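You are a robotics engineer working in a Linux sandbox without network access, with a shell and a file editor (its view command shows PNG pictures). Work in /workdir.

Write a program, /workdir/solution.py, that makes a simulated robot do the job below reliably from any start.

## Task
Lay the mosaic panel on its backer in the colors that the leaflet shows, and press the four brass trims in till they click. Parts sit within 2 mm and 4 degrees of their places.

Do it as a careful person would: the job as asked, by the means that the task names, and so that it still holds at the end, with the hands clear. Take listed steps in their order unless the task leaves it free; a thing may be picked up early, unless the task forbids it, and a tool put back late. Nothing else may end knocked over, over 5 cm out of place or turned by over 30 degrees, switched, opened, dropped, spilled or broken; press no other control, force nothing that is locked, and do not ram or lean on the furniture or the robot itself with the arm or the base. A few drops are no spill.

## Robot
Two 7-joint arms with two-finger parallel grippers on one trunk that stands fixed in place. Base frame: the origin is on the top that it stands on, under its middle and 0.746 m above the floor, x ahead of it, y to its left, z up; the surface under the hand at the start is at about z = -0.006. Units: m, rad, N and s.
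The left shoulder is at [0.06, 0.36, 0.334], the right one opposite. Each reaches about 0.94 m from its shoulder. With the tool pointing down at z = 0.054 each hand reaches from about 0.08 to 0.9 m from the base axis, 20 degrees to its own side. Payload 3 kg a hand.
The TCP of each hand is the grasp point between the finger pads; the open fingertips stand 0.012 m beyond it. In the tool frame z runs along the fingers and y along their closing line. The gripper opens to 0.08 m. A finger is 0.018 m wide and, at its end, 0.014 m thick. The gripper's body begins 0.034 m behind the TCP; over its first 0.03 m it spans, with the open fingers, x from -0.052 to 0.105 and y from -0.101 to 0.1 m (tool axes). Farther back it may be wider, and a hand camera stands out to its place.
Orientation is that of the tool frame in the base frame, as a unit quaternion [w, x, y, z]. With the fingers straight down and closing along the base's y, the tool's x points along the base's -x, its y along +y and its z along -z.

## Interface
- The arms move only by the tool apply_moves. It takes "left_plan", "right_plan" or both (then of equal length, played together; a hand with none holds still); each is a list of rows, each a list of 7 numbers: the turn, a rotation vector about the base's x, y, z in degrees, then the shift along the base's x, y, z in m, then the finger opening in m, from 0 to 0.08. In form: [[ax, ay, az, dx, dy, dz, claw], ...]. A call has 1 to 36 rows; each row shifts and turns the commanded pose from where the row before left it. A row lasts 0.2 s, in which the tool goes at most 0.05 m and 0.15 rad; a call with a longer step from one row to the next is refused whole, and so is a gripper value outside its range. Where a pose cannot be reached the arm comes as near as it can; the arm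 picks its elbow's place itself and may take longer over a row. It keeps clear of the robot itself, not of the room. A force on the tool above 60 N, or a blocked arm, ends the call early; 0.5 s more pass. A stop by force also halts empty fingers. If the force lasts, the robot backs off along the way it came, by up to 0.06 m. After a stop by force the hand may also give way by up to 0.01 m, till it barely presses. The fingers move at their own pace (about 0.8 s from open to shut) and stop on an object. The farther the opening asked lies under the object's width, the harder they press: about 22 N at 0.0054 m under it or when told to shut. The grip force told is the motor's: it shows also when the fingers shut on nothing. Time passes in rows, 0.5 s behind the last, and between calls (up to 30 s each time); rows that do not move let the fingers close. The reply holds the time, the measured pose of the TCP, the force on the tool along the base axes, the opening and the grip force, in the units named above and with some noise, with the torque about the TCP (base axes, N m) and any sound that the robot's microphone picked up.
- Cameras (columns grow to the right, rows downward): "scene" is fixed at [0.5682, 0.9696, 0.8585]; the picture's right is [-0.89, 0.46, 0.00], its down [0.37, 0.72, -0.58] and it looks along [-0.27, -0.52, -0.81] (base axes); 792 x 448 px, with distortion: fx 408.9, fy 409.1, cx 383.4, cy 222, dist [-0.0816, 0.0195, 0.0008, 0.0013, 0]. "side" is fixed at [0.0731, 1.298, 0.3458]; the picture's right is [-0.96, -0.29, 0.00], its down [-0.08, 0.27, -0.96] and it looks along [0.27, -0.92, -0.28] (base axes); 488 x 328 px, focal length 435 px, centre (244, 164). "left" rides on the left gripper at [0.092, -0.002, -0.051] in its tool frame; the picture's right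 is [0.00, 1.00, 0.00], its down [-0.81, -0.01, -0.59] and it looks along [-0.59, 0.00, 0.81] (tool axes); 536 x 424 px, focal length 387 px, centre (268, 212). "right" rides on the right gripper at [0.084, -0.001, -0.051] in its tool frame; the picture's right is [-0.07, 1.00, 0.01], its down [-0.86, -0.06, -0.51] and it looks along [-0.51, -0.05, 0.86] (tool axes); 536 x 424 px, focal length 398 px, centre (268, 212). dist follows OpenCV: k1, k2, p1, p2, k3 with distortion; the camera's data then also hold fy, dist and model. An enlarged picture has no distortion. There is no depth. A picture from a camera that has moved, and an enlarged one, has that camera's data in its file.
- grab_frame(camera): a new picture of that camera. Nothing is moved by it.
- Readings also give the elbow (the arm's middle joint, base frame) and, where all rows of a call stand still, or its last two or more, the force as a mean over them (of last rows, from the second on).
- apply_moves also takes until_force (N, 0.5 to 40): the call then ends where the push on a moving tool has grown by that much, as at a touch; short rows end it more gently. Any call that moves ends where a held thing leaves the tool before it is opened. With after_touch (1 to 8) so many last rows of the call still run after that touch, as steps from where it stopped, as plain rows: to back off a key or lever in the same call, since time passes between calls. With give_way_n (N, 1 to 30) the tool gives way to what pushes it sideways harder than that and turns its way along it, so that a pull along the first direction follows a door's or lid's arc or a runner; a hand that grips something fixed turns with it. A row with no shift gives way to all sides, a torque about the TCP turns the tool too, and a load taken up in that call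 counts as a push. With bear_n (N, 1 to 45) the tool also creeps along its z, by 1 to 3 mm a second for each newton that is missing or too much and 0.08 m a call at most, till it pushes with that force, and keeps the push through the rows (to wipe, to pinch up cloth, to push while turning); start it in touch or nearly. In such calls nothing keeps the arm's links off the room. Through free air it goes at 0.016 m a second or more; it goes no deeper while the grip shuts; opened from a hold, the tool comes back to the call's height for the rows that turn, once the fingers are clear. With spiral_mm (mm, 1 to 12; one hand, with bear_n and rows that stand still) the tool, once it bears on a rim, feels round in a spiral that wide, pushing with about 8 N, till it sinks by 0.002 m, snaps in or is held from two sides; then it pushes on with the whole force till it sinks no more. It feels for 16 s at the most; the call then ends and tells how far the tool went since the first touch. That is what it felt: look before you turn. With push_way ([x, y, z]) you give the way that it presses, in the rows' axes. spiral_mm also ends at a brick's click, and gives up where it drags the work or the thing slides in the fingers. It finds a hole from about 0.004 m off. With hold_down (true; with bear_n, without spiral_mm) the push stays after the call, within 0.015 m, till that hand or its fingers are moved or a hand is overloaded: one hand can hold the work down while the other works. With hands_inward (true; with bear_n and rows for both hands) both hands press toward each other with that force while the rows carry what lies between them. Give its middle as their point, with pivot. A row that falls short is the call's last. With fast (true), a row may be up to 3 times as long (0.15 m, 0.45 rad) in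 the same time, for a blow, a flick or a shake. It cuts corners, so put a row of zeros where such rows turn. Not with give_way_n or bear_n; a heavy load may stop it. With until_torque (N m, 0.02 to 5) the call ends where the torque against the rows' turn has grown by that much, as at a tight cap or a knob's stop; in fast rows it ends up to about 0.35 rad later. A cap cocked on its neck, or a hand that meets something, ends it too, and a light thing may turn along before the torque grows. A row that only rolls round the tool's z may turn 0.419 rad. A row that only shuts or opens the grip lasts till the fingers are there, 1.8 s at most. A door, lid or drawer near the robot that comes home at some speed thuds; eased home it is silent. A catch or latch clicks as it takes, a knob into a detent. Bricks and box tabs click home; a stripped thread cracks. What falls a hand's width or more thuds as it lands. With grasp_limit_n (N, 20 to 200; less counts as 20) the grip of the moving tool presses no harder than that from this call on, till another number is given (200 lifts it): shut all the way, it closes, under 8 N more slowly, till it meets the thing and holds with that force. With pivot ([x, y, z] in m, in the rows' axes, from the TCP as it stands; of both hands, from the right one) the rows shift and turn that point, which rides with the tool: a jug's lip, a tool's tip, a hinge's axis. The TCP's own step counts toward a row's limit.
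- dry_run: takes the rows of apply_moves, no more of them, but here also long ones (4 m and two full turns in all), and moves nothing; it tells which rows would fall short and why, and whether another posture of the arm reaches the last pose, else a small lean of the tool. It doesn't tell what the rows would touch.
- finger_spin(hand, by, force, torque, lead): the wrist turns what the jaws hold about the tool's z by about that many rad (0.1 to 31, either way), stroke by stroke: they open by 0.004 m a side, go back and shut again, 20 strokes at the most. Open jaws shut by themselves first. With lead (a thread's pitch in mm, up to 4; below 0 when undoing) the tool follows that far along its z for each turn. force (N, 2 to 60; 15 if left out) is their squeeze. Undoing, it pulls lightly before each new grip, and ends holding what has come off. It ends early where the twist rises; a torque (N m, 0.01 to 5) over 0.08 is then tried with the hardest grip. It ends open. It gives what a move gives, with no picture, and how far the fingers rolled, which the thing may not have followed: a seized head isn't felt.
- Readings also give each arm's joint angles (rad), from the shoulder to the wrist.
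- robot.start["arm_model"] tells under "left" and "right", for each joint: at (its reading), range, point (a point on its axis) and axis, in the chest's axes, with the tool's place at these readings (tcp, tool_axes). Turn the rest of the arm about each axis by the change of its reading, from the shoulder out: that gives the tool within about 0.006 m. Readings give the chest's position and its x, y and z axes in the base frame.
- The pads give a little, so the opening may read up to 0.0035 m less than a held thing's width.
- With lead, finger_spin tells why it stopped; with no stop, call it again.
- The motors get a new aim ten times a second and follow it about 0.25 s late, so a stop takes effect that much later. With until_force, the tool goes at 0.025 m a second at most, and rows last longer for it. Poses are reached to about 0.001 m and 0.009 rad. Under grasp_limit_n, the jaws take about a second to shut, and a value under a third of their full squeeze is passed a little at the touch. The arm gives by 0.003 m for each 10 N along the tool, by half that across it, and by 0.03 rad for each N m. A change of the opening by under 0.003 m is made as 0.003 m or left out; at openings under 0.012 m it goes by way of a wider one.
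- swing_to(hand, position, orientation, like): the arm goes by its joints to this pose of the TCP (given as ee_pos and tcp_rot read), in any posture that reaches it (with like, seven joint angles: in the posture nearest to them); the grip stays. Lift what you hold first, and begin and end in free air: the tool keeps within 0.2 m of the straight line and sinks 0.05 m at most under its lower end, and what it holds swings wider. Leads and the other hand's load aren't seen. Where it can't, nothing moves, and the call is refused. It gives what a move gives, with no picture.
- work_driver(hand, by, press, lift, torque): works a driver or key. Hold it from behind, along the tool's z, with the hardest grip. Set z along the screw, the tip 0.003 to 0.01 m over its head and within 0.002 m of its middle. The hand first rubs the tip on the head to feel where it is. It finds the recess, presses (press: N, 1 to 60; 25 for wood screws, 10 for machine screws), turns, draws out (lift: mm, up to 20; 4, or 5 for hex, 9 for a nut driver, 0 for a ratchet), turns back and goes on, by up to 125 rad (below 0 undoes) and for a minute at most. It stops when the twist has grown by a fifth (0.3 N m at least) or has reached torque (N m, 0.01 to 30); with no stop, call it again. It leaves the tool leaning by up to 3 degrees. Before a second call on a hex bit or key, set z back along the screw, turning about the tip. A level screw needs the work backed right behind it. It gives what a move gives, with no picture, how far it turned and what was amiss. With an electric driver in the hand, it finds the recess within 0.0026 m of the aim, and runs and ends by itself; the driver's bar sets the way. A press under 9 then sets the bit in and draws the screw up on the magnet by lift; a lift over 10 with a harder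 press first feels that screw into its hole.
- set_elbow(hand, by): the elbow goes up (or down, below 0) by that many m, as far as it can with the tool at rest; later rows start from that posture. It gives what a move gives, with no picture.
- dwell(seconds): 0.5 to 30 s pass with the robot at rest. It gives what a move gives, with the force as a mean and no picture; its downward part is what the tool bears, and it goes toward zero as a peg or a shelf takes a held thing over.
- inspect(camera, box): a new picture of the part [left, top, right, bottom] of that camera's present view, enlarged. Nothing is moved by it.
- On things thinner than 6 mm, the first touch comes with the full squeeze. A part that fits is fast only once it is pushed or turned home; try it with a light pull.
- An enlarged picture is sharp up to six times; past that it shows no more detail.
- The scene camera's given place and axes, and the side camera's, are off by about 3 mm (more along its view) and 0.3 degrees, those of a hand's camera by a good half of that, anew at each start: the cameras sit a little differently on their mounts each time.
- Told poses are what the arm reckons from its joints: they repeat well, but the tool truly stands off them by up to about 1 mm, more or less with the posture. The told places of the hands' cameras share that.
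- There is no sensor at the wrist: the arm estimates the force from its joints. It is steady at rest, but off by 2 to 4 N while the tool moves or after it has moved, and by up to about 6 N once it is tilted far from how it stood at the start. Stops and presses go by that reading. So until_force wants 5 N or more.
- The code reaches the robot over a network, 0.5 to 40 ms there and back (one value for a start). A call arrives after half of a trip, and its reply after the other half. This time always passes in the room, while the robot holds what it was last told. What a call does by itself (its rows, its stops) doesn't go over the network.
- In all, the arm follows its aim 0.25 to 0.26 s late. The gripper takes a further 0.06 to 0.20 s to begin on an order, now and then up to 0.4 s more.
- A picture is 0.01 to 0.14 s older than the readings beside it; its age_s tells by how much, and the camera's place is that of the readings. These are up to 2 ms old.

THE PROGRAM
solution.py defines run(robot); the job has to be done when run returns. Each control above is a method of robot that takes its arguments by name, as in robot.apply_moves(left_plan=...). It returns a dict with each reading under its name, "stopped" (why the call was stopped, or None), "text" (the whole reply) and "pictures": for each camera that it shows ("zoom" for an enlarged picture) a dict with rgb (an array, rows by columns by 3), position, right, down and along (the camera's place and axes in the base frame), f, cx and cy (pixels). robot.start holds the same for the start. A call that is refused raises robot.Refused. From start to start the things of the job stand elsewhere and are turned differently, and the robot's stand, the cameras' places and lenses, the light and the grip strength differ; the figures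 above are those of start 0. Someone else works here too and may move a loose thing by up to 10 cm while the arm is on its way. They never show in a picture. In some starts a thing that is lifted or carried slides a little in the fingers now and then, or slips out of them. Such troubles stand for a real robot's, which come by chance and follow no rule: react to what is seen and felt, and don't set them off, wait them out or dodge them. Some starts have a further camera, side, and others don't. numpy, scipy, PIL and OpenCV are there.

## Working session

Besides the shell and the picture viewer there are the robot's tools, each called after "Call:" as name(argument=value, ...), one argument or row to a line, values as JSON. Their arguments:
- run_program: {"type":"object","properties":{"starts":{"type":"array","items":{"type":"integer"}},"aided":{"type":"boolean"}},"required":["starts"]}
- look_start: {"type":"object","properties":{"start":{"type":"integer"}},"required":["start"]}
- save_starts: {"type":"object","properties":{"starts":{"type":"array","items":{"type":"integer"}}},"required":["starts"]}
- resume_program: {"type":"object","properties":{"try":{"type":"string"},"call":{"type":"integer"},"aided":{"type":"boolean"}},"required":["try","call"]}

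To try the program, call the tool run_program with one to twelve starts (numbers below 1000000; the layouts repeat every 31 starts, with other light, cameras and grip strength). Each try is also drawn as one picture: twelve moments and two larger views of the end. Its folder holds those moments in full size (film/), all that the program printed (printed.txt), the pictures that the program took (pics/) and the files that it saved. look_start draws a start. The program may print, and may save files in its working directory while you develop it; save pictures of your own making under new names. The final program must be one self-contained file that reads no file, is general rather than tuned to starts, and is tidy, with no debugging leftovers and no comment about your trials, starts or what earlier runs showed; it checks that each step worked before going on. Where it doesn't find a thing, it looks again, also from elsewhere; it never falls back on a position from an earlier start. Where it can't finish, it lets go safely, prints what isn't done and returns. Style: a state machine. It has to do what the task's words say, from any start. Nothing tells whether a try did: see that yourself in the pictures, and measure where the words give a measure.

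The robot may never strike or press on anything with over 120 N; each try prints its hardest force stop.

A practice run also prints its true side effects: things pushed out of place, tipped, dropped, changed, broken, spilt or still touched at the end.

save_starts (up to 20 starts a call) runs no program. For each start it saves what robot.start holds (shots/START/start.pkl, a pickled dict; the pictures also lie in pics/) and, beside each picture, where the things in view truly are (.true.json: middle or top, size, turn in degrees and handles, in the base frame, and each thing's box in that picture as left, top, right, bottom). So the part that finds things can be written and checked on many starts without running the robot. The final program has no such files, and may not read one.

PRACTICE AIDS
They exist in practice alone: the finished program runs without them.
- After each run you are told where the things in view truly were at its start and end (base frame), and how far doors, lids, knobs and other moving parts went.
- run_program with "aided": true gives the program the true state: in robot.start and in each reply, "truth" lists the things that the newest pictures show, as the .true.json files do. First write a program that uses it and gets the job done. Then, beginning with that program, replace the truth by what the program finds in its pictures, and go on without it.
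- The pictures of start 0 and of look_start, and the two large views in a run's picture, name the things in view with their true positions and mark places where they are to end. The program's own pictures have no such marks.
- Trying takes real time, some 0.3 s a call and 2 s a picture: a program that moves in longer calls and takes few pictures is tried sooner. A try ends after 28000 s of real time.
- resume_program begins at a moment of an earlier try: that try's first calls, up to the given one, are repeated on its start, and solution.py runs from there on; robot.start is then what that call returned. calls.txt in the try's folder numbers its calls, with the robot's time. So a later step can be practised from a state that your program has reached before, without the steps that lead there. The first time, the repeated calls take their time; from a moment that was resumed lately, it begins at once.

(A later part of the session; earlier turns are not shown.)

```bash
cd /workdir && ls && wc -l src/*.py && cat build.sh && cat dbg.py
```

```text
am.py
build.sh
cal.pkl
dbg.py
dev.py
dims.py
dims2.py
dryq.pkl
ed.py
ex1.py
ex10.py
ex11.py
ex12.py
ex2.py
ex3.py
ex4.py
ex5.py
ex6.py
ex7.py
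ex8.py
ex9.py
lay.pkl
lib0.py
log.txt
m1.png
m2.png
mklay.py
mock.py
mont.py
o1.txt
o2.txt
o30.txt
ov.py
ov0.png
ov1.png
ov2.png
ov2.py
ov3.png
pics
runs
shots
showd.py
solution.py
src
start0
t1.py
t10.py
t11.py
t12.py
t13.py
t14.py
t15.py
t16.py
t17.py
t18.py
t19.py
t2.py
t20.py
t21.py
t22.py
t23.py
t24.py
t25.py
t26.py
t27.py
t28.py
t29.py
t3.py
t30.py
t31.py
t32.py
t33.py
t34.py
t35.py
t36.py
t37.py
t38.py
t39.py
t4.py
t5.py
t6.py
t7.py
t8.py
t9.py
tdraw.py
tplan.py
ways.pkl
  144 src/a_base.py
  118 src/b_kin.py
  261 src/c_motion.py
  122 src/d_kit.py
  360 src/e_vision.py
  167 src/f_find.py
  235 src/g_plan.py
  485 src/h_job.py
 1892 total
#!/bin/bash
# usage: build.sh [drop rate] [stop]
cd /workdir; cat src/*.py dbg.py | sed "s/^_DROP = .*/_DROP = ${1:-0.0}/; s/^_STOP = .*/_STOP = ${2:-25}/" > solution.py; python -c "import solution"; python -m pyflakes solution.py 2>/dev/null | head


# ---- development hook ----
import pickle, time as _time
np.set_printoptions(precision=4, suppress=True, linewidth=200)
_REC, _JOB, _SW, _SAY, _N, _TRUTH = [], [], [], [], [0], [None]
_STOP = 25
_DROP = 0.0
_LIMIT = 4000
def _t():
    return max(a.reply["time_s"] for a in _JOB[0].arms)
_F = open("log.txt", "w", buffering=1)
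_print = print
def print(*a):
    _print(*a, file=_F)
    if not str(a[0])[0].isdigit() and not str(a[0]).startswith(" "): _SAY.append(("%.0f " % _t() + " ".join(map(str, a)))[:60])
def _log(*a):
    print("   ", *a)
def _wrap(owner, name, after):
    f = owner[name] if isinstance(owner, dict) else getattr(owner, name)
    def g(*a, **k):
        r = f(*a, **k); after(r, *a, **k); return r
    g.__name__ = name
    if isinstance(owner, dict): owner[name] = g
    else: setattr(owner, name, g)
def _pp(p): return (p.pos.copy(), p.rot.copy())
def _bx(b): return (*_pp(b.pose), b.size.copy())
def _snap(v, arm):
    j = _JOB[0]
    v.n = len(_REC)
    _REC.append(dict(state=_JOB[1], hand=arm.name, rgb=v.rgb.astype(np.uint8), told=_pp(v.told), pose=_pp(v.pose), f=v.focal, c=v.centre,
                     blockers=[_bx(b) for b in v.blockers], tool=_pp(arm.pose), load=arm.load and _bx(arm.load), t=_t(),
                     backer=j.backer and (*_pp(j.backer.pose), j.backer.scale), filled=[s.filled for s in j.slots],
                     slot=j.move and j.move.slot and j.slots.index(j.move.slot), part=j.move and j.move.part and _bx(j.move.part.box),
                     mat_tint=j.mat_tint, truth=_TRUTH[0], asks=[]))
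_wrap(Arm, "snap", _snap)
def _take(r, arm, reply):
    if reply.get("heard") or (r and "as much as was asked" not in str(r)): _log("heard", reply.get("heard"), "| stopped", str(r)[:70])
_wrap(Arm, "take", _take)
_wrap(Arm, "touch", lambda r, arm, low: _log("touch %.1f over table, %.1f over lowest" % ((r - arm.room.table) / MM, (r - low) / MM)))
def _fb(r, view, backer, *a):
    _log("#%d backer %.2f d" % (view.n, r[1]), ((r[0].pose.pos - backer.pose.pos) / MM).round(1), "%.2f deg" % np.degrees(wrap(r[0].pose.yaw - backer.pose.yaw)))
_wrap(globals(), "fit_backer", lambda *a: _JOB[1] in ("place", "find") or _fb(*a))
_wrap(globals(), "locate_backer", _fb)
def _fx(r, view, box, *a):
    _log("#%d box %.2f d" % (view.n, r[1]), (box.pose.to_local(r[0].pose.pos) / MM).round(1), np.degrees(turn_vector(box.pose.rot.T @ r[0].pose.rot)).round(1))
_wrap(globals(), "fit_box", lambda r, views, *a: _JOB[1] in ("pick", "drag") and _fx(r, views[0], *a))
_wrap(globals(), "fit_held", _fx)
def _fs(r, views, greys, size, colour, middle, radius, solids):
    _REC[-1]["asks"].append(dict(views=[v.n for v in views], greys=greys, size=size, colour=colour, middle=middle, radius=radius, solids=[_bx(b) for b in solids]))
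    b = r[0]
    _log("#%d stray" % views[-1].n, colour, "%.0f %.2f" % (size[0] / MM, r[1]), b and ((b.pose.pos - middle[2] * UP).round(3), "yaw %.0f tilt %.0f h %.0f" % (np.degrees(b.pose.yaw), np.degrees(b.pose.tilt), b.size[2] / MM)))
    for t in _TRUTH[0] or []:
        if colour in t["name"] and abs(max(t["size"]) - size[0]) < 0.008: _log("  true", (t["centre"] - middle[2] * UP).round(3), t["yaw"], t["tilt"])
_wrap(globals(), "find_stray", _fs)
_wrap(Job, "check_grip", lambda r, j: _JOB[1] == "pick" and _log("width %.1f" % ((j.move.arm.width - grip_span(j.move.goal, j.move.grip)) / MM)))
def _state(name):
    f = getattr(Job, name)
    def g(j):
        _JOB[:] = [j, name]
        print("%6.1f %s" % (_t(), name)) if name not in ("choose", "search") else None
        t = _time.process_time()
        if name == "let_go":
            _N[0] += 1
            if _N[0] >= _STOP or _t() > _LIMIT: j.setbacks = 99
        try: r = f(j)
        except Setback:
            if name == "choose": _dump(j, "stuck.pkl")
            raise
        if name == "choose" and j.move:
            m = j.move; box = m.part.box if m.part else j.backer.box
            print("%6.1f CHOOSE" % _t(), m.arm.name, r.__name__, m.slot, m.part and m.part.kind, box.pose.pos[:2].round(3), (m.goal.pose.pos - box.pose.pos)[:2].round(3),
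                  "lean %.0f cost %.1f cpu %.1f" % (np.degrees(m.grip.tilt), m.cost, _time.process_time() - t))
        if name == "gauge":
            _log("backer", j.backer.pose.pos, "%.2f deg scale %.4f" % (np.degrees(j.backer.pose.yaw), j.backer.scale), [(a.mount.pos / MM).round(1) for a in j.arms])
        if name == "survey":
            _log("parts %d of %d, cpu %.1f" % (len(j.parts), len(j.open_slots()), _time.process_time() - t))
            if len(j.open_slots()) == 19 and not hasattr(j, "_lay"):
                j._lay = 1; _dump(j, "lay.pkl")
        return r
    g.__name__ = name
    setattr(Job, name, g)
def _dump(j, name):
    pickle.dump(dict(foot=(j.room.foot_y, j.room.foot_x), backer=(*j.backer.pose.pos, j.backer.pose.yaw, j.backer.scale), filled=[s.filled for s in j.slots],
                     parts=[(p.kind, p.colour, *p.box.pose.pos, p.box.pose.yaw) for p in j.parts]), open(name, "wb"))
for _n in "clear find scout gauge survey search regain choose pick fish put drag shove tip_over place seat latch inspect let_go finish".split():
    if hasattr(Job, _n): _state(_n)
class _Robot:
    def __init__(s, r): s._r = r; s.rng = np.random.default_rng(int(r.start["pictures"]["scene"]["rgb"].sum())); s.load = None; s.n = 0
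    def __getattr__(s, n): return getattr(s._r, n)
    def grab_frame(s, **k):
        r = s._r.grab_frame(**k); _TRUTH[0] = r.get("truth"); return r
    def swing_to(s, **k):
        j = _JOB[0]; arm = j.arms[HANDS.index(k["hand"])]; q0 = arm.joints
        drop = False
        if _DROP and arm.load and arm.load is not s.load and _JOB[1] in ("place", "put") and not j.move.part.stray and j.setbacks == 0 and np.linalg.norm((j.move.goal.pose.pos - k["position"])[:2]) < 0.03:
            s.load = arm.load
            if drop := s.rng.uniform() < _DROP:
                q = k["like"] + (q0 - k["like"]) * s.rng.uniform(0.1, 0.85) ** 2; p = arm.model.pose_at(q); x, y, z, w = Rotation.from_matrix(p.rot).as_quat().tolist()
                k.update(position=p.pos.tolist(), orientation=[w, x, y, z], like=q.tolist())
        e = dict(t=_t(), q0=q0, other=arm.other.joints, **k); _SW.append(e)
        try:
            r = s._r.swing_to(**k)
        except s._r.Refused as x:
            e["refused"] = str(x); _log("REFUSED", k["hand"], np.round(k["position"], 3), np.round(k["like"], 2), str(x)[:100]); raise
        e["q1"] = np.array(r[k["hand"] + "_joint angles"]); e["text"] = r["text"]
        if drop:
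            s._r.apply_moves(**{k["hand"] + "_plan": [[0, 0, 0, 0, 0, 0, min(0.08, arm.width + 0.004)]]})
            r = dict(s._r.apply_moves(**{k["hand"] + "_plan": [[0, 0, 0, 0, 0, 0, 0]]})); r["stopped"] = "injected drop"
        return r
def run(robot):
    try:
        Job(_Robot(robot)).run()
    finally:
        for e in _REC: e["rgb"] = cv2.imencode(".png", e["rgb"])[1]
        pickle.dump(_REC, open("rec.pkl", "wb")); pickle.dump(_SW, open("sw.pkl", "wb"))
        _print(len(_SAY), "; ".join(_SAY[-3:]))
```

```bash
cd /workdir && cat src/h_job.py
```

```text
# --------------------------------------------------------------------------
# The job
# --------------------------------------------------------------------------

SIDEWAYS = np.radians([90, -90])
STEEP = np.radians(-25)           # with this lean a hand's camera looks nearly straight down
GAUGE_VIEWS = ((90, 0, 0.24), (90, -25, 0.17), (180, 0, 0.26), (-90, 0, 0.16), (-90, -25, 0.27),
               (-135, 0, 0.3), (-110, 10, 0.24), (135, 0, 0.3))     # yaw, lean, distance
TILE_GRIP, TRIM_GRIP = 3.5 * MM, 4.5 * MM         # how far down its sides the fingers hold a part
MOST_SETBACKS, MOST_MOVES = 14, 40                # with no slot filled in between


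class Job:
    """The state machine. Each state is a method that returns the next state.

    clear > find > scout > gauge > survey > choose, and from there:
        pick > place > seat or latch > choose      lays a tile or a trim
        pick > put > choose, or drag > choose      makes room
        fish > put, or shove                       rescues a part that has fallen onto something
        inspect > finish                           when all slots are filled
    A Setback in any state leads to let_go > regain > search > choose.
    """

    def __init__(self, robot):
        self.robot, self.room = robot, Room()
        self.arms = left, right = [Arm(robot, name, self.room) for name in HANDS]
        left.other, right.other = right, left
        self.backer = self.bench = self.mat_tint = self.move = None
        self.slots, self.parts = [], []
        self.suspect = []                         # places where a missing part may lie
        self.rescued = []                         # places where a stray part was tackled
        self.slid = np.zeros(3)                   # how far the robot has slid the backer
        self.setbacks = self.moves = 0
        self.surveyed = self.inspected = False

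    def run(self):
        state = self.clear
        while state:
            try:
                state = state()
            except (Setback, self.robot.Refused) as trouble:
                print(f"{state.__name__}: {trouble}")
                self.setbacks += 1
                state = self.let_go

    # Looking

    def look(self, point, distance, yaws, leans, arm=None, near=None):
        """A view of a point from the handiest of the given sides."""
        options = []
        for one, yaw, (rank, lean) in itertools.product([arm] if arm else self.arms, yaws, enumerate(leans)):
            for q, strain in zip(*one.vantage(np.asarray(point, float), distance, yaw, lean)):
                way = np.abs(q - one.joints).max() if near is None else 4 * np.abs(q - near).max()
                options.append((strain + 0.3 * way + 0.6 * rank, one, q))
        if not options:
            raise OutOfReach("no camera can be brought there")
        _, arm, q = min(options, key=lambda option: option[0])
        arm.go(q)
        return arm.snap()

    def scan(self, ys):
        """Views from high above along the table; after each setback they are taken from a little elsewhere."""
        dx, dy = 0.04 * np.sin(2.4 * self.setbacks), 0.08 * np.sin(1.3 * self.setbacks)
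        for arm in self.arms:
            arm.set_fingers(FULL_OPEN)
        for y in ys:
            with suppress(OutOfReach):
                yield self.look([0.3 + dx, y + dy, self.room.table], 0.46, SIDEWAYS, [STEEP, 0])

    def circle(self, point, distance):
        """Views of a point from three sides."""
        for arm in self.arms:
            arm.set_fingers(FULL_OPEN)
        for yaw in np.radians([75, 180, -75]):
            for far in (distance, distance + 0.07, 0.45):
                with suppress(OutOfReach):
                    yield self.look(point, far, yaw + np.radians([0, -30, 30]), [STEEP / 4, -STEEP / 3, STEEP])
                    break

    def grey(self, view):
        """How the backer's grey looks in a view."""
        return mat_colour(view, self.backer) / self.mat_tint

    def sizes(self, kinds):
        return {kind: SIZES[kind] * self.backer.scale for kind in kinds}

    def open_slots(self):
        return [slot for slot in self.slots if not slot.filled]

    def laid(self):
        return [self.backer.seat(slot) for slot in self.slots if slot.filled]

    def missing(self):
        """The kinds and colours of which fewer loose parts are known than are needed."""
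        return list(Counter((slot.kind, slot.colour) for slot in self.open_slots())
                    - Counter((part.kind, part.colour) for part in self.parts))

    def track_backer(self, arm=None):
        """Look at the whole backer and bring its pose up to date. Gives the view."""
        view = self.look(self.backer.box.pose.pos, 0.36, ALL_ROUND, [STEEP, 0], arm)
        for reach in (4 * MM, 12 * MM):
            backer, score = fit_backer(view, self.backer, self.slots, [], reach, (reach, FIXED, 8 * reach, FIXED))
            if score > 0.72:
                self.backer = backer
                return view
        raise Setback("the backer is not where it was")

    def track_part(self, part, arm, near):
        """Look at a part from close by and bring its pose up to date."""
        box = part.box
        leans = [0, STEEP, -STEEP] if part.kind in TILES else [STEEP, 0, -STEEP]
        view = self.look(box.pose.pos, 0.1 + 0.95 * box.size[0], box.pose.yaw + ALL_ROUND, leans, arm, near)
        found = find_parts(view, {part.kind: box.size}, box.pose.pos - box.size[2] / 2 * UP, box.size[0] / 2 + 0.04,
                           self.grey(view), lambda other: np.linalg.norm(other.pose.pos - box.pose.pos) < 0.02)
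        if not found or colour_gap(found[0].tint, TINTS[part.colour]) > 0.35:
            raise Setback(f"the {part.colour} {part.kind} is not where it was")
        part.box = found[0].box
        return float(np.abs(part.box.pose.pos - box.pose.pos).max())

    # States: getting to know the table

    def clear(self):
        """Lift both hands over the leaflet stands and take them aside."""
        for arm in self.arms:
            arm.rise(max(0.0, 0.36 - arm.pose.pos[2]))
        for arm in self.arms:
            arm.park()
        return self.find

    def find(self):
        """Search the table for the backer, outward from its last place or from the middle."""
        first = self.backer.pose.pos[1] if self.backer else 0.05
        scales = [self.backer.scale] if self.bench else np.arange(0.84, 1.17, 0.015)
        for view in self.scan(first + 0.14 * np.array([0, -1, 1, 2, 3, -2, -3, 4, -4, 5, -5])):
            if backer := find_backer(view, self.room.table, scales):
                self.backer = backer
                if self.bench:
                    return self.regain
                self.room.middle = backer.pose.pos[1]
                self.mat_tint = mat_colour(view, backer) / view.usual_colour(backer.face())
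                return self.scout
        raise Setback("the backer is nowhere to be seen")

    def scout(self):
        """See where the leaflet stands begin, and read the leaflet."""
        y = self.backer.pose.pos[1]
        views = list(self.scan(y + np.linspace(0.36, -0.36, 5)))
        self.room.foot_y, self.room.foot_x = find_stands(views, self.backer)
        readings = [rows for view in views for rows in read_leaflet(view)]
        for at in y + np.array([-0.2, -0.1, 0.1, 0.3, -0.4]):
            rows = max(readings, key=readings.count, default=None)
            if readings.count(rows) > 1:
                self.slots = make_slots(rows)
                return self.gauge
            readings += read_leaflet(self.look([self.room.foot(at), at, 0.05], 0.38, ALL_ROUND[3:6], [0]))
        raise Setback("the leaflet cannot be read")

    def gauge(self):
        """Measure the backer's size and height, and how the cameras truly sit on the hands."""
        first, second = sorted(self.arms, key=lambda arm: np.linalg.norm(arm.model.shoulder - self.backer.pose.pos))
        views = list(itertools.islice(self.gauge_views(first), 5))
        _, backer = calibrate(views, self.backer, (0.02, 0.02, 0.05, 0.03))
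        crest = backer.to_world([0, ROW_PITCH / 2, PLATE[2] + RIB_HIGH])
        error = self.feel(first, crest, backer.pose.yaw + np.delete(ALL_ROUND, [0, 4]), 12 * MM)
        first.rise(0.04)
        if abs(error) > 5 * MM:
            raise Setback("the backer is not at the height at which it was seen")
        first.mount, self.backer = calibrate(views, backer.changed([0, 0, error, 0, 0]), (0.02, 0.3 * MM, 0.05, 0.03))
        self.room.table = self.backer.pose.pos[2]
        views = list(itertools.islice(self.gauge_views(second), 5))
        if len(views) > 2:
            second.mount, _ = calibrate(views, self.backer, (0.7 * MM, 0.5 * MM, 0.003, 0.001))
        self.bench = Box(flat_pose(0.37, self.backer.pose.pos[1] + 0.03, self.room.table, 0), np.array([0.5, 0.8, 0]))
        return self.survey

    def gauge_views(self, arm):
        """One arm's views of the backer from many sides; where its middle is too far off, of its nearer end."""
        middle = self.backer.box.pose.pos
        nearer = np.array([0, np.sign(arm.model.shoulder[1] - middle[1]), 0])
        for yaw, lean, distance in GAUGE_VIEWS:
            for by in (0, 0.06, 0.12):
                with suppress(OutOfReach):
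                    yield self.look(middle + by * nearer, distance, np.radians([yaw]), np.radians([lean]), arm)
                    break

    def feel(self, arm, point, yaws, depth):
        """Touch down on a point with the shut fingers; gives how much higher than the point they stop."""
        poses = [tool_pose(point + TIP * UP, yaw) for yaw in yaws]
        q, strain = map(np.concatenate, zip(*(arm.postures([pose, pose.raised(HOVER)]) for pose in poses)))
        if not len(q):
            raise OutOfReach("the hand has no room there")
        arm.set_fingers(0)
        arm.go(q[np.argmin(strain + 0.3 * np.abs(q - arm.joints).max(1))])
        return arm.touch(point[2] - depth) - point[2]

    def survey(self):
        """Find a loose part on the table for each open slot."""
        slots, backer, table, y = self.open_slots(), self.backer, self.room.table, self.bench.pose.pos[1]
        sizes = self.sizes({slot.kind for slot in slots})

        def on_table(box):
            return (box.gap(backer.box) > -4 * MM and self.room.stand_gap(box) > -0.015
                    and abs(box.pose.pos[1] - y) < 0.53)

        sightings = []
        for stations in (np.linspace(-0.39, 0.36, 6), np.linspace(0.44, -0.46, 7)):
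            for view in self.scan(y + stations):
                sightings += find_parts(view, sizes, aim_point(view, table), 0.33, self.grey(view), on_table)
            self.parts = merge_parts(sightings, slots)
            if not self.missing():
                break
        self.surveyed = True
        self.suspect = [*backer.to_world([[-0.06, 0, 0], [0.06, 0, 0]]),
                        *self.bench.pose.to_world([[x, dy, 0] for dy in (0.2, 0.36, -0.25, -0.4) for x in (0.04, -0.14)])]
        return self.search

    def search(self):
        """Look closely at the next suspect place for parts that are missing."""
        missing = self.missing()
        if not missing or not self.suspect:
            return self.choose
        place, sizes = np.append(self.suspect.pop(0)[:2], self.room.table), self.sizes(SIZES)
        radius = 0.1 + max(sizes[kind][0] for kind, _ in missing) / 2
        views = list(self.circle(place, 0.12 + radius))
        for kind, colour in missing * (len(views) > 1):
            solids = [self.backer.box.shifted(-RIB_HIGH * UP), *self.laid(), *(part.box for part in self.parts)]
            box, score = find_stray(views, list(map(self.grey, views)), sizes[kind], colour, place, radius, solids)
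            if score > 0.68:
                self.parts.append(fallen_part(kind, colour, box, self.room.table))
                self.suspect *= not self.parts[-1].stray
        return self.search

    def choose(self):
        """Decide on the next move: the leaflet's steps go in their order, then the backer goes back to its place."""
        planner = Planner(self.arms, self.backer, self.laid(), self.parts, self.bench)
        slots = [slot for slot in self.open_slots() if slot.step == self.open_slots()[0].step]
        self.move, self.moves = None, self.moves + 1
        if self.moves > MOST_MOVES:
            return self.finish
        for part in self.parts:
            if part.stray:
                tries = sum(np.linalg.norm(place - part.box.pose.pos) < 5 * MM for place in self.rescued)
                self.rescued.append(part.box.pose.pos)
                moves = itertools.cycle(filter(None, planner.rescues(part, slots)))
                self.move = next(itertools.islice(moves, tries, None), None)
                if not self.move:
                    raise Setback(f"the fallen {part.kind} is out of reach")
                return self.shove if self.move.drags else self.fish
        if slots and not self.surveyed and (self.missing() or self.setbacks > 1):
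            return self.survey
        if slots:
            self.move = planner.next_move(slots)
        elif np.linalg.norm(self.slid) > 0.035:
            self.move = planner.first_step(lambda: planner.slides_by(-self.slid))
        else:
            return self.inspect
        return self.drag if self.move.drags else self.pick

    # States: moving things

    def pick(self):
        """Grip the chosen part and lift it."""
        move, arm, part = self.move, self.move.arm, self.move.part
        planned = part.box
        arm.set_fingers(grip_span(planned, move.grip) + 2 * PLAY)
        if self.track_part(part, arm, move.start) > 4 * MM:
            return self.choose
        box = part.box = min(half_turns(part.box), key=lambda way: abs(wrap(way.pose.yaw - planned.pose.yaw)))
        arm.aim((box.pose * move.grip).raised(HOVER - box.size[2]), move.start)
        floor = arm.touch(box.bottom - 6 * MM)
        if floor > box.bottom + 3 * MM + FINGER_WIDE / 2 * np.sin(move.grip.tilt):
            raise Setback("something lies under the fingers")
        box = box.shifted((floor - box.bottom) * UP) if move.slot else box
        depth = TILE_GRIP if part.kind in TILES else TRIM_GRIP
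        arm.rise_to(box.top - depth if move.slot else floor + 2 * MM)
        self.lift(box)
        self.check_grip()
        return self.place if move.slot else self.put

    def fish(self):
        """Grip a stray part as deeply as the things round it allow, and lift it."""
        move, arm, box = self.move, self.move.arm, self.move.part.box
        arm.set_fingers(grip_span(box, move.grip) + 3 * PLAY)
        arm.aim((box.pose * move.grip).raised(HOVER), move.start)
        if arm.sink(arm.tip - HOVER - 8 * MM):
            arm.rise_to(arm.tip + 0.7 * MM)
        self.lift(box)
        if arm.width < 4 * MM:
            raise Setback(f"the {move.part.kind} was not caught")
        return self.put

    def lift(self, box):
        arm = self.move.arm
        arm.set_fingers(0)
        arm.load = Box(Pose(arm.pose.to_local(box.pose.pos) * [1, 0, 1], self.move.grip.rot.T), box.size)
        self.parts.remove(self.move.part)
        arm.rise(self.room.table + PASSING_HEIGHT + 6 * MM - box.bottom)

    def check_grip(self):
        if not -4 * MM < self.move.arm.width - grip_span(self.move.goal, self.move.grip) < 1.5 * MM:
            raise Setback(f"the {self.move.part.kind} is not held as it should be")

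    def put(self):
        """Set the held part down at its new place on the table."""
        move = self.move
        self.set_down(move.arm, move.goal, move.end)
        self.parts += [] if move.part.stray else [replace(move.part, box=move.goal)]
        self.suspect = [move.goal.pose.pos] * move.part.stray
        return self.search

    def set_down(self, arm, goal, like):
        arm.aim((goal.pose * arm.load.pose.inverse()).raised(HOVER), like)
        expected = arm.tip - HOVER
        if arm.width < 4 * MM or arm.touch(expected - 8 * MM) > expected + 12 * MM:
            raise Setback("the part did not come down on the table")
        self.release(arm)
        arm.rise(0.05)

    @staticmethod
    def release(arm):
        arm.set_fingers(arm.width + 2 * PLAY + MM)
        arm.load = None

    def drag(self):
        """Slide a part or the backer over the mat under the fingertips."""
        move, part = self.move, self.move.part
        planned, goal = (part or self.backer).box.pose.pos, move.goal.pose.pos
        box = self.track(move.start)
        if np.linalg.norm(box.pose.pos - planned) > 4 * MM:
            return self.choose
        self.slide(box, min(30, (8 if part else 14) + 4 * self.setbacks))
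        if part:
            part.box = move.goal
        else:
            self.backer = Backer(self.backer.pose.shifted(goal - box.pose.pos), self.backer.scale)
            self.slid += goal - box.pose.pos
        move.arm.set_fingers(FULL_OPEN)
        after = self.track(move.end).pose.pos
        self.slid += 0 if part else after - goal
        if np.linalg.norm(after - box.pose.pos) < 4 * MM:
            raise Setback("it would not slide")
        return self.choose

    def shove(self):
        """Slide a stray part into its seat, or else to where it may be easier to grip."""
        move = self.move
        self.parts.remove(move.part)
        self.slide(move.part.box.levelled(), 6)
        if move.slot:
            return self.seat if move.slot.kind in TILES else self.latch
        self.suspect = [move.goal.pose.pos]
        return self.regain

    def slide(self, box, force):
        move, arm = self.move, self.move.arm
        arm.set_fingers(move.opening)
        arm.aim((Pose(box.pose.pos, move.goal.pose.rot) * move.grip).raised(16 * MM), move.start)
        arm.touch(box.top - 8 * MM)
        jammed = arm.play(arm.rows() * 3 + arm.rows((move.goal.pose.pos - box.pose.pos) * [1, 1, 0], speed=0.035),
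                          bear_n=force)
        arm.rise(0.012 if move.slot else 0.05)
        if jammed:
            raise Setback("it would not slide")

    def track(self, near):
        """The box of the thing that is being moved, as it is seen now."""
        if self.move.part:
            self.track_part(self.move.part, self.move.arm, near)
        else:
            self.track_backer(self.move.arm)
        return (self.move.part or self.backer).box

    def place(self):
        """Bring the held part over its slot, line it up by sight and let it down."""
        move, arm, slot = self.move, self.move.arm, self.move.slot
        arm.aim((move.goal.pose * arm.load.pose.inverse()).raised(HOVER), move.end)
        view = arm.snap()
        self.check_grip()
        held, held_score = fit_held(view, Box(arm.pose * arm.load.pose, arm.load.size))
        if held_score < 0.4 or held.pose.tilt > 0.15:
            raise Setback(f"the {slot.kind} has shifted in the fingers")
        backer, score = locate_backer(view, self.backer, self.slots, [held.grown(MM)])
        if score < 0.7:
            raise Setback("the backer is not where it was")
        self.backer = Backer(flat_pose(*backer.pose.pos[:2], self.room.table, backer.pose.yaw), backer.scale)
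        seat = self.backer.seat(slot)
        level = arm.tip - (held.bottom - seat.bottom)
        arm.aim(tool_pose(arm.pose.pos + (seat.pose.pos - held.pose.pos) * [1, 1, 0],
                          arm.pose.yaw + wrap(seat.pose.yaw - arm.pose.yaw, np.pi)), arm.joints)
        lack = arm.touch(level - 5 * MM) - level
        self.check_grip()
        if lack > (6.5 * MM if slot.kind in TILES else 3 * MM):
            raise Setback(f"the {slot.kind} does not go down into its place")
        if slot.kind in TILES:
            arm.rise_to(arm.tip + 1.2 * MM)
        self.release(arm)
        return self.seat if slot.kind in TILES else self.latch

    def seat(self):
        """Wipe over the tile, which pushes a raised edge in, and feel whether it lies flush."""
        arm, slot = self.move.arm, self.move.slot
        top = self.backer.seat(slot).top
        arm.rise_to(max(arm.tip, top + 1.3 * MM))
        arm.set_fingers(0)
        if arm.width > 4 * MM:
            raise Setback(f"the {slot} stands proud")
        arm.rise(4 * MM)
        if abs(arm.touch(top - 4 * MM) - top) > 1.4 * MM:
            raise Setback(f"the {slot} does not lie flush")
        return self.done_with(slot)

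    def latch(self):
        """Press on the trim, ever harder, till it has clicked."""
        arm, slot = self.move.arm, self.move.slot
        top = self.backer.seat(slot).top
        arm.rise(top + 7 * MM - arm.tip)
        arm.set_fingers(0)
        arm.touch(top - 4 * MM)
        for force in (12, 12, 12, 10):
            arm.press(force)
            if (arm.clicked or arm.other.clicked) and abs(arm.tip - top) < 1.4 * MM:
                return self.done_with(slot)
        raise Setback(f"the {slot} has not clicked")

    def done_with(self, slot):
        arm = self.move.arm
        slot.filled = True
        arm.clicked = arm.other.clicked = False
        self.setbacks = self.moves = 0
        self.rescued.clear()
        arm.rise(0.045)
        return self.choose

    # States: ending

    def inspect(self):
        """Compare the finished panel with the leaflet."""
        view = self.track_backer()
        self.inspected = True
        return self.finish

    def let_go(self):
        """After a setback: put down what is held and lift the hands."""
        for arm in self.arms:
            if arm.load and arm.width > 4 * MM:
                with suppress(Setback, self.robot.Refused):
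                    arm.rise(max(0.0, self.room.table + 0.06 - arm.tip))
                    self.set_down(arm, self.move.part.box, self.move.start)
            with suppress(Setback, self.robot.Refused):
                if arm.load and arm.width > 4 * MM:
                    arm.touch(self.room.table - 5 * MM)
            with suppress(self.robot.Refused):
                self.release(arm)
                arm.rise(max(0.0, self.room.table + 0.07 - arm.tip))
        move, self.move, self.surveyed = self.move, None, False
        if move and move.part in self.parts:
            self.parts.remove(move.part)
            self.suspect = [move.part.box.pose.pos]
        elif move:
            self.suspect = [move.arm.pose.pos]
        if self.setbacks >= MOST_SETBACKS:
            return self.finish
        return self.regain if self.bench else self.find

    def regain(self):
        """See whether the backer is still in its place."""
        try:
            self.track_backer()
        except Setback:
            self.setbacks += 1
            return self.find if self.setbacks < MOST_SETBACKS else self.finish
        return self.search

    def finish(self):
        for arm in self.arms:
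            with suppress(Setback, self.robot.Refused):
                arm.park()
        if self.inspected:
            print("The mosaic is laid and all four trims have clicked.")
        else:
            print("Not done:", ", ".join(map(str, self.open_slots())) or "the last check" if self.slots else "the panel")


def run(robot):
    Job(robot).run()
```

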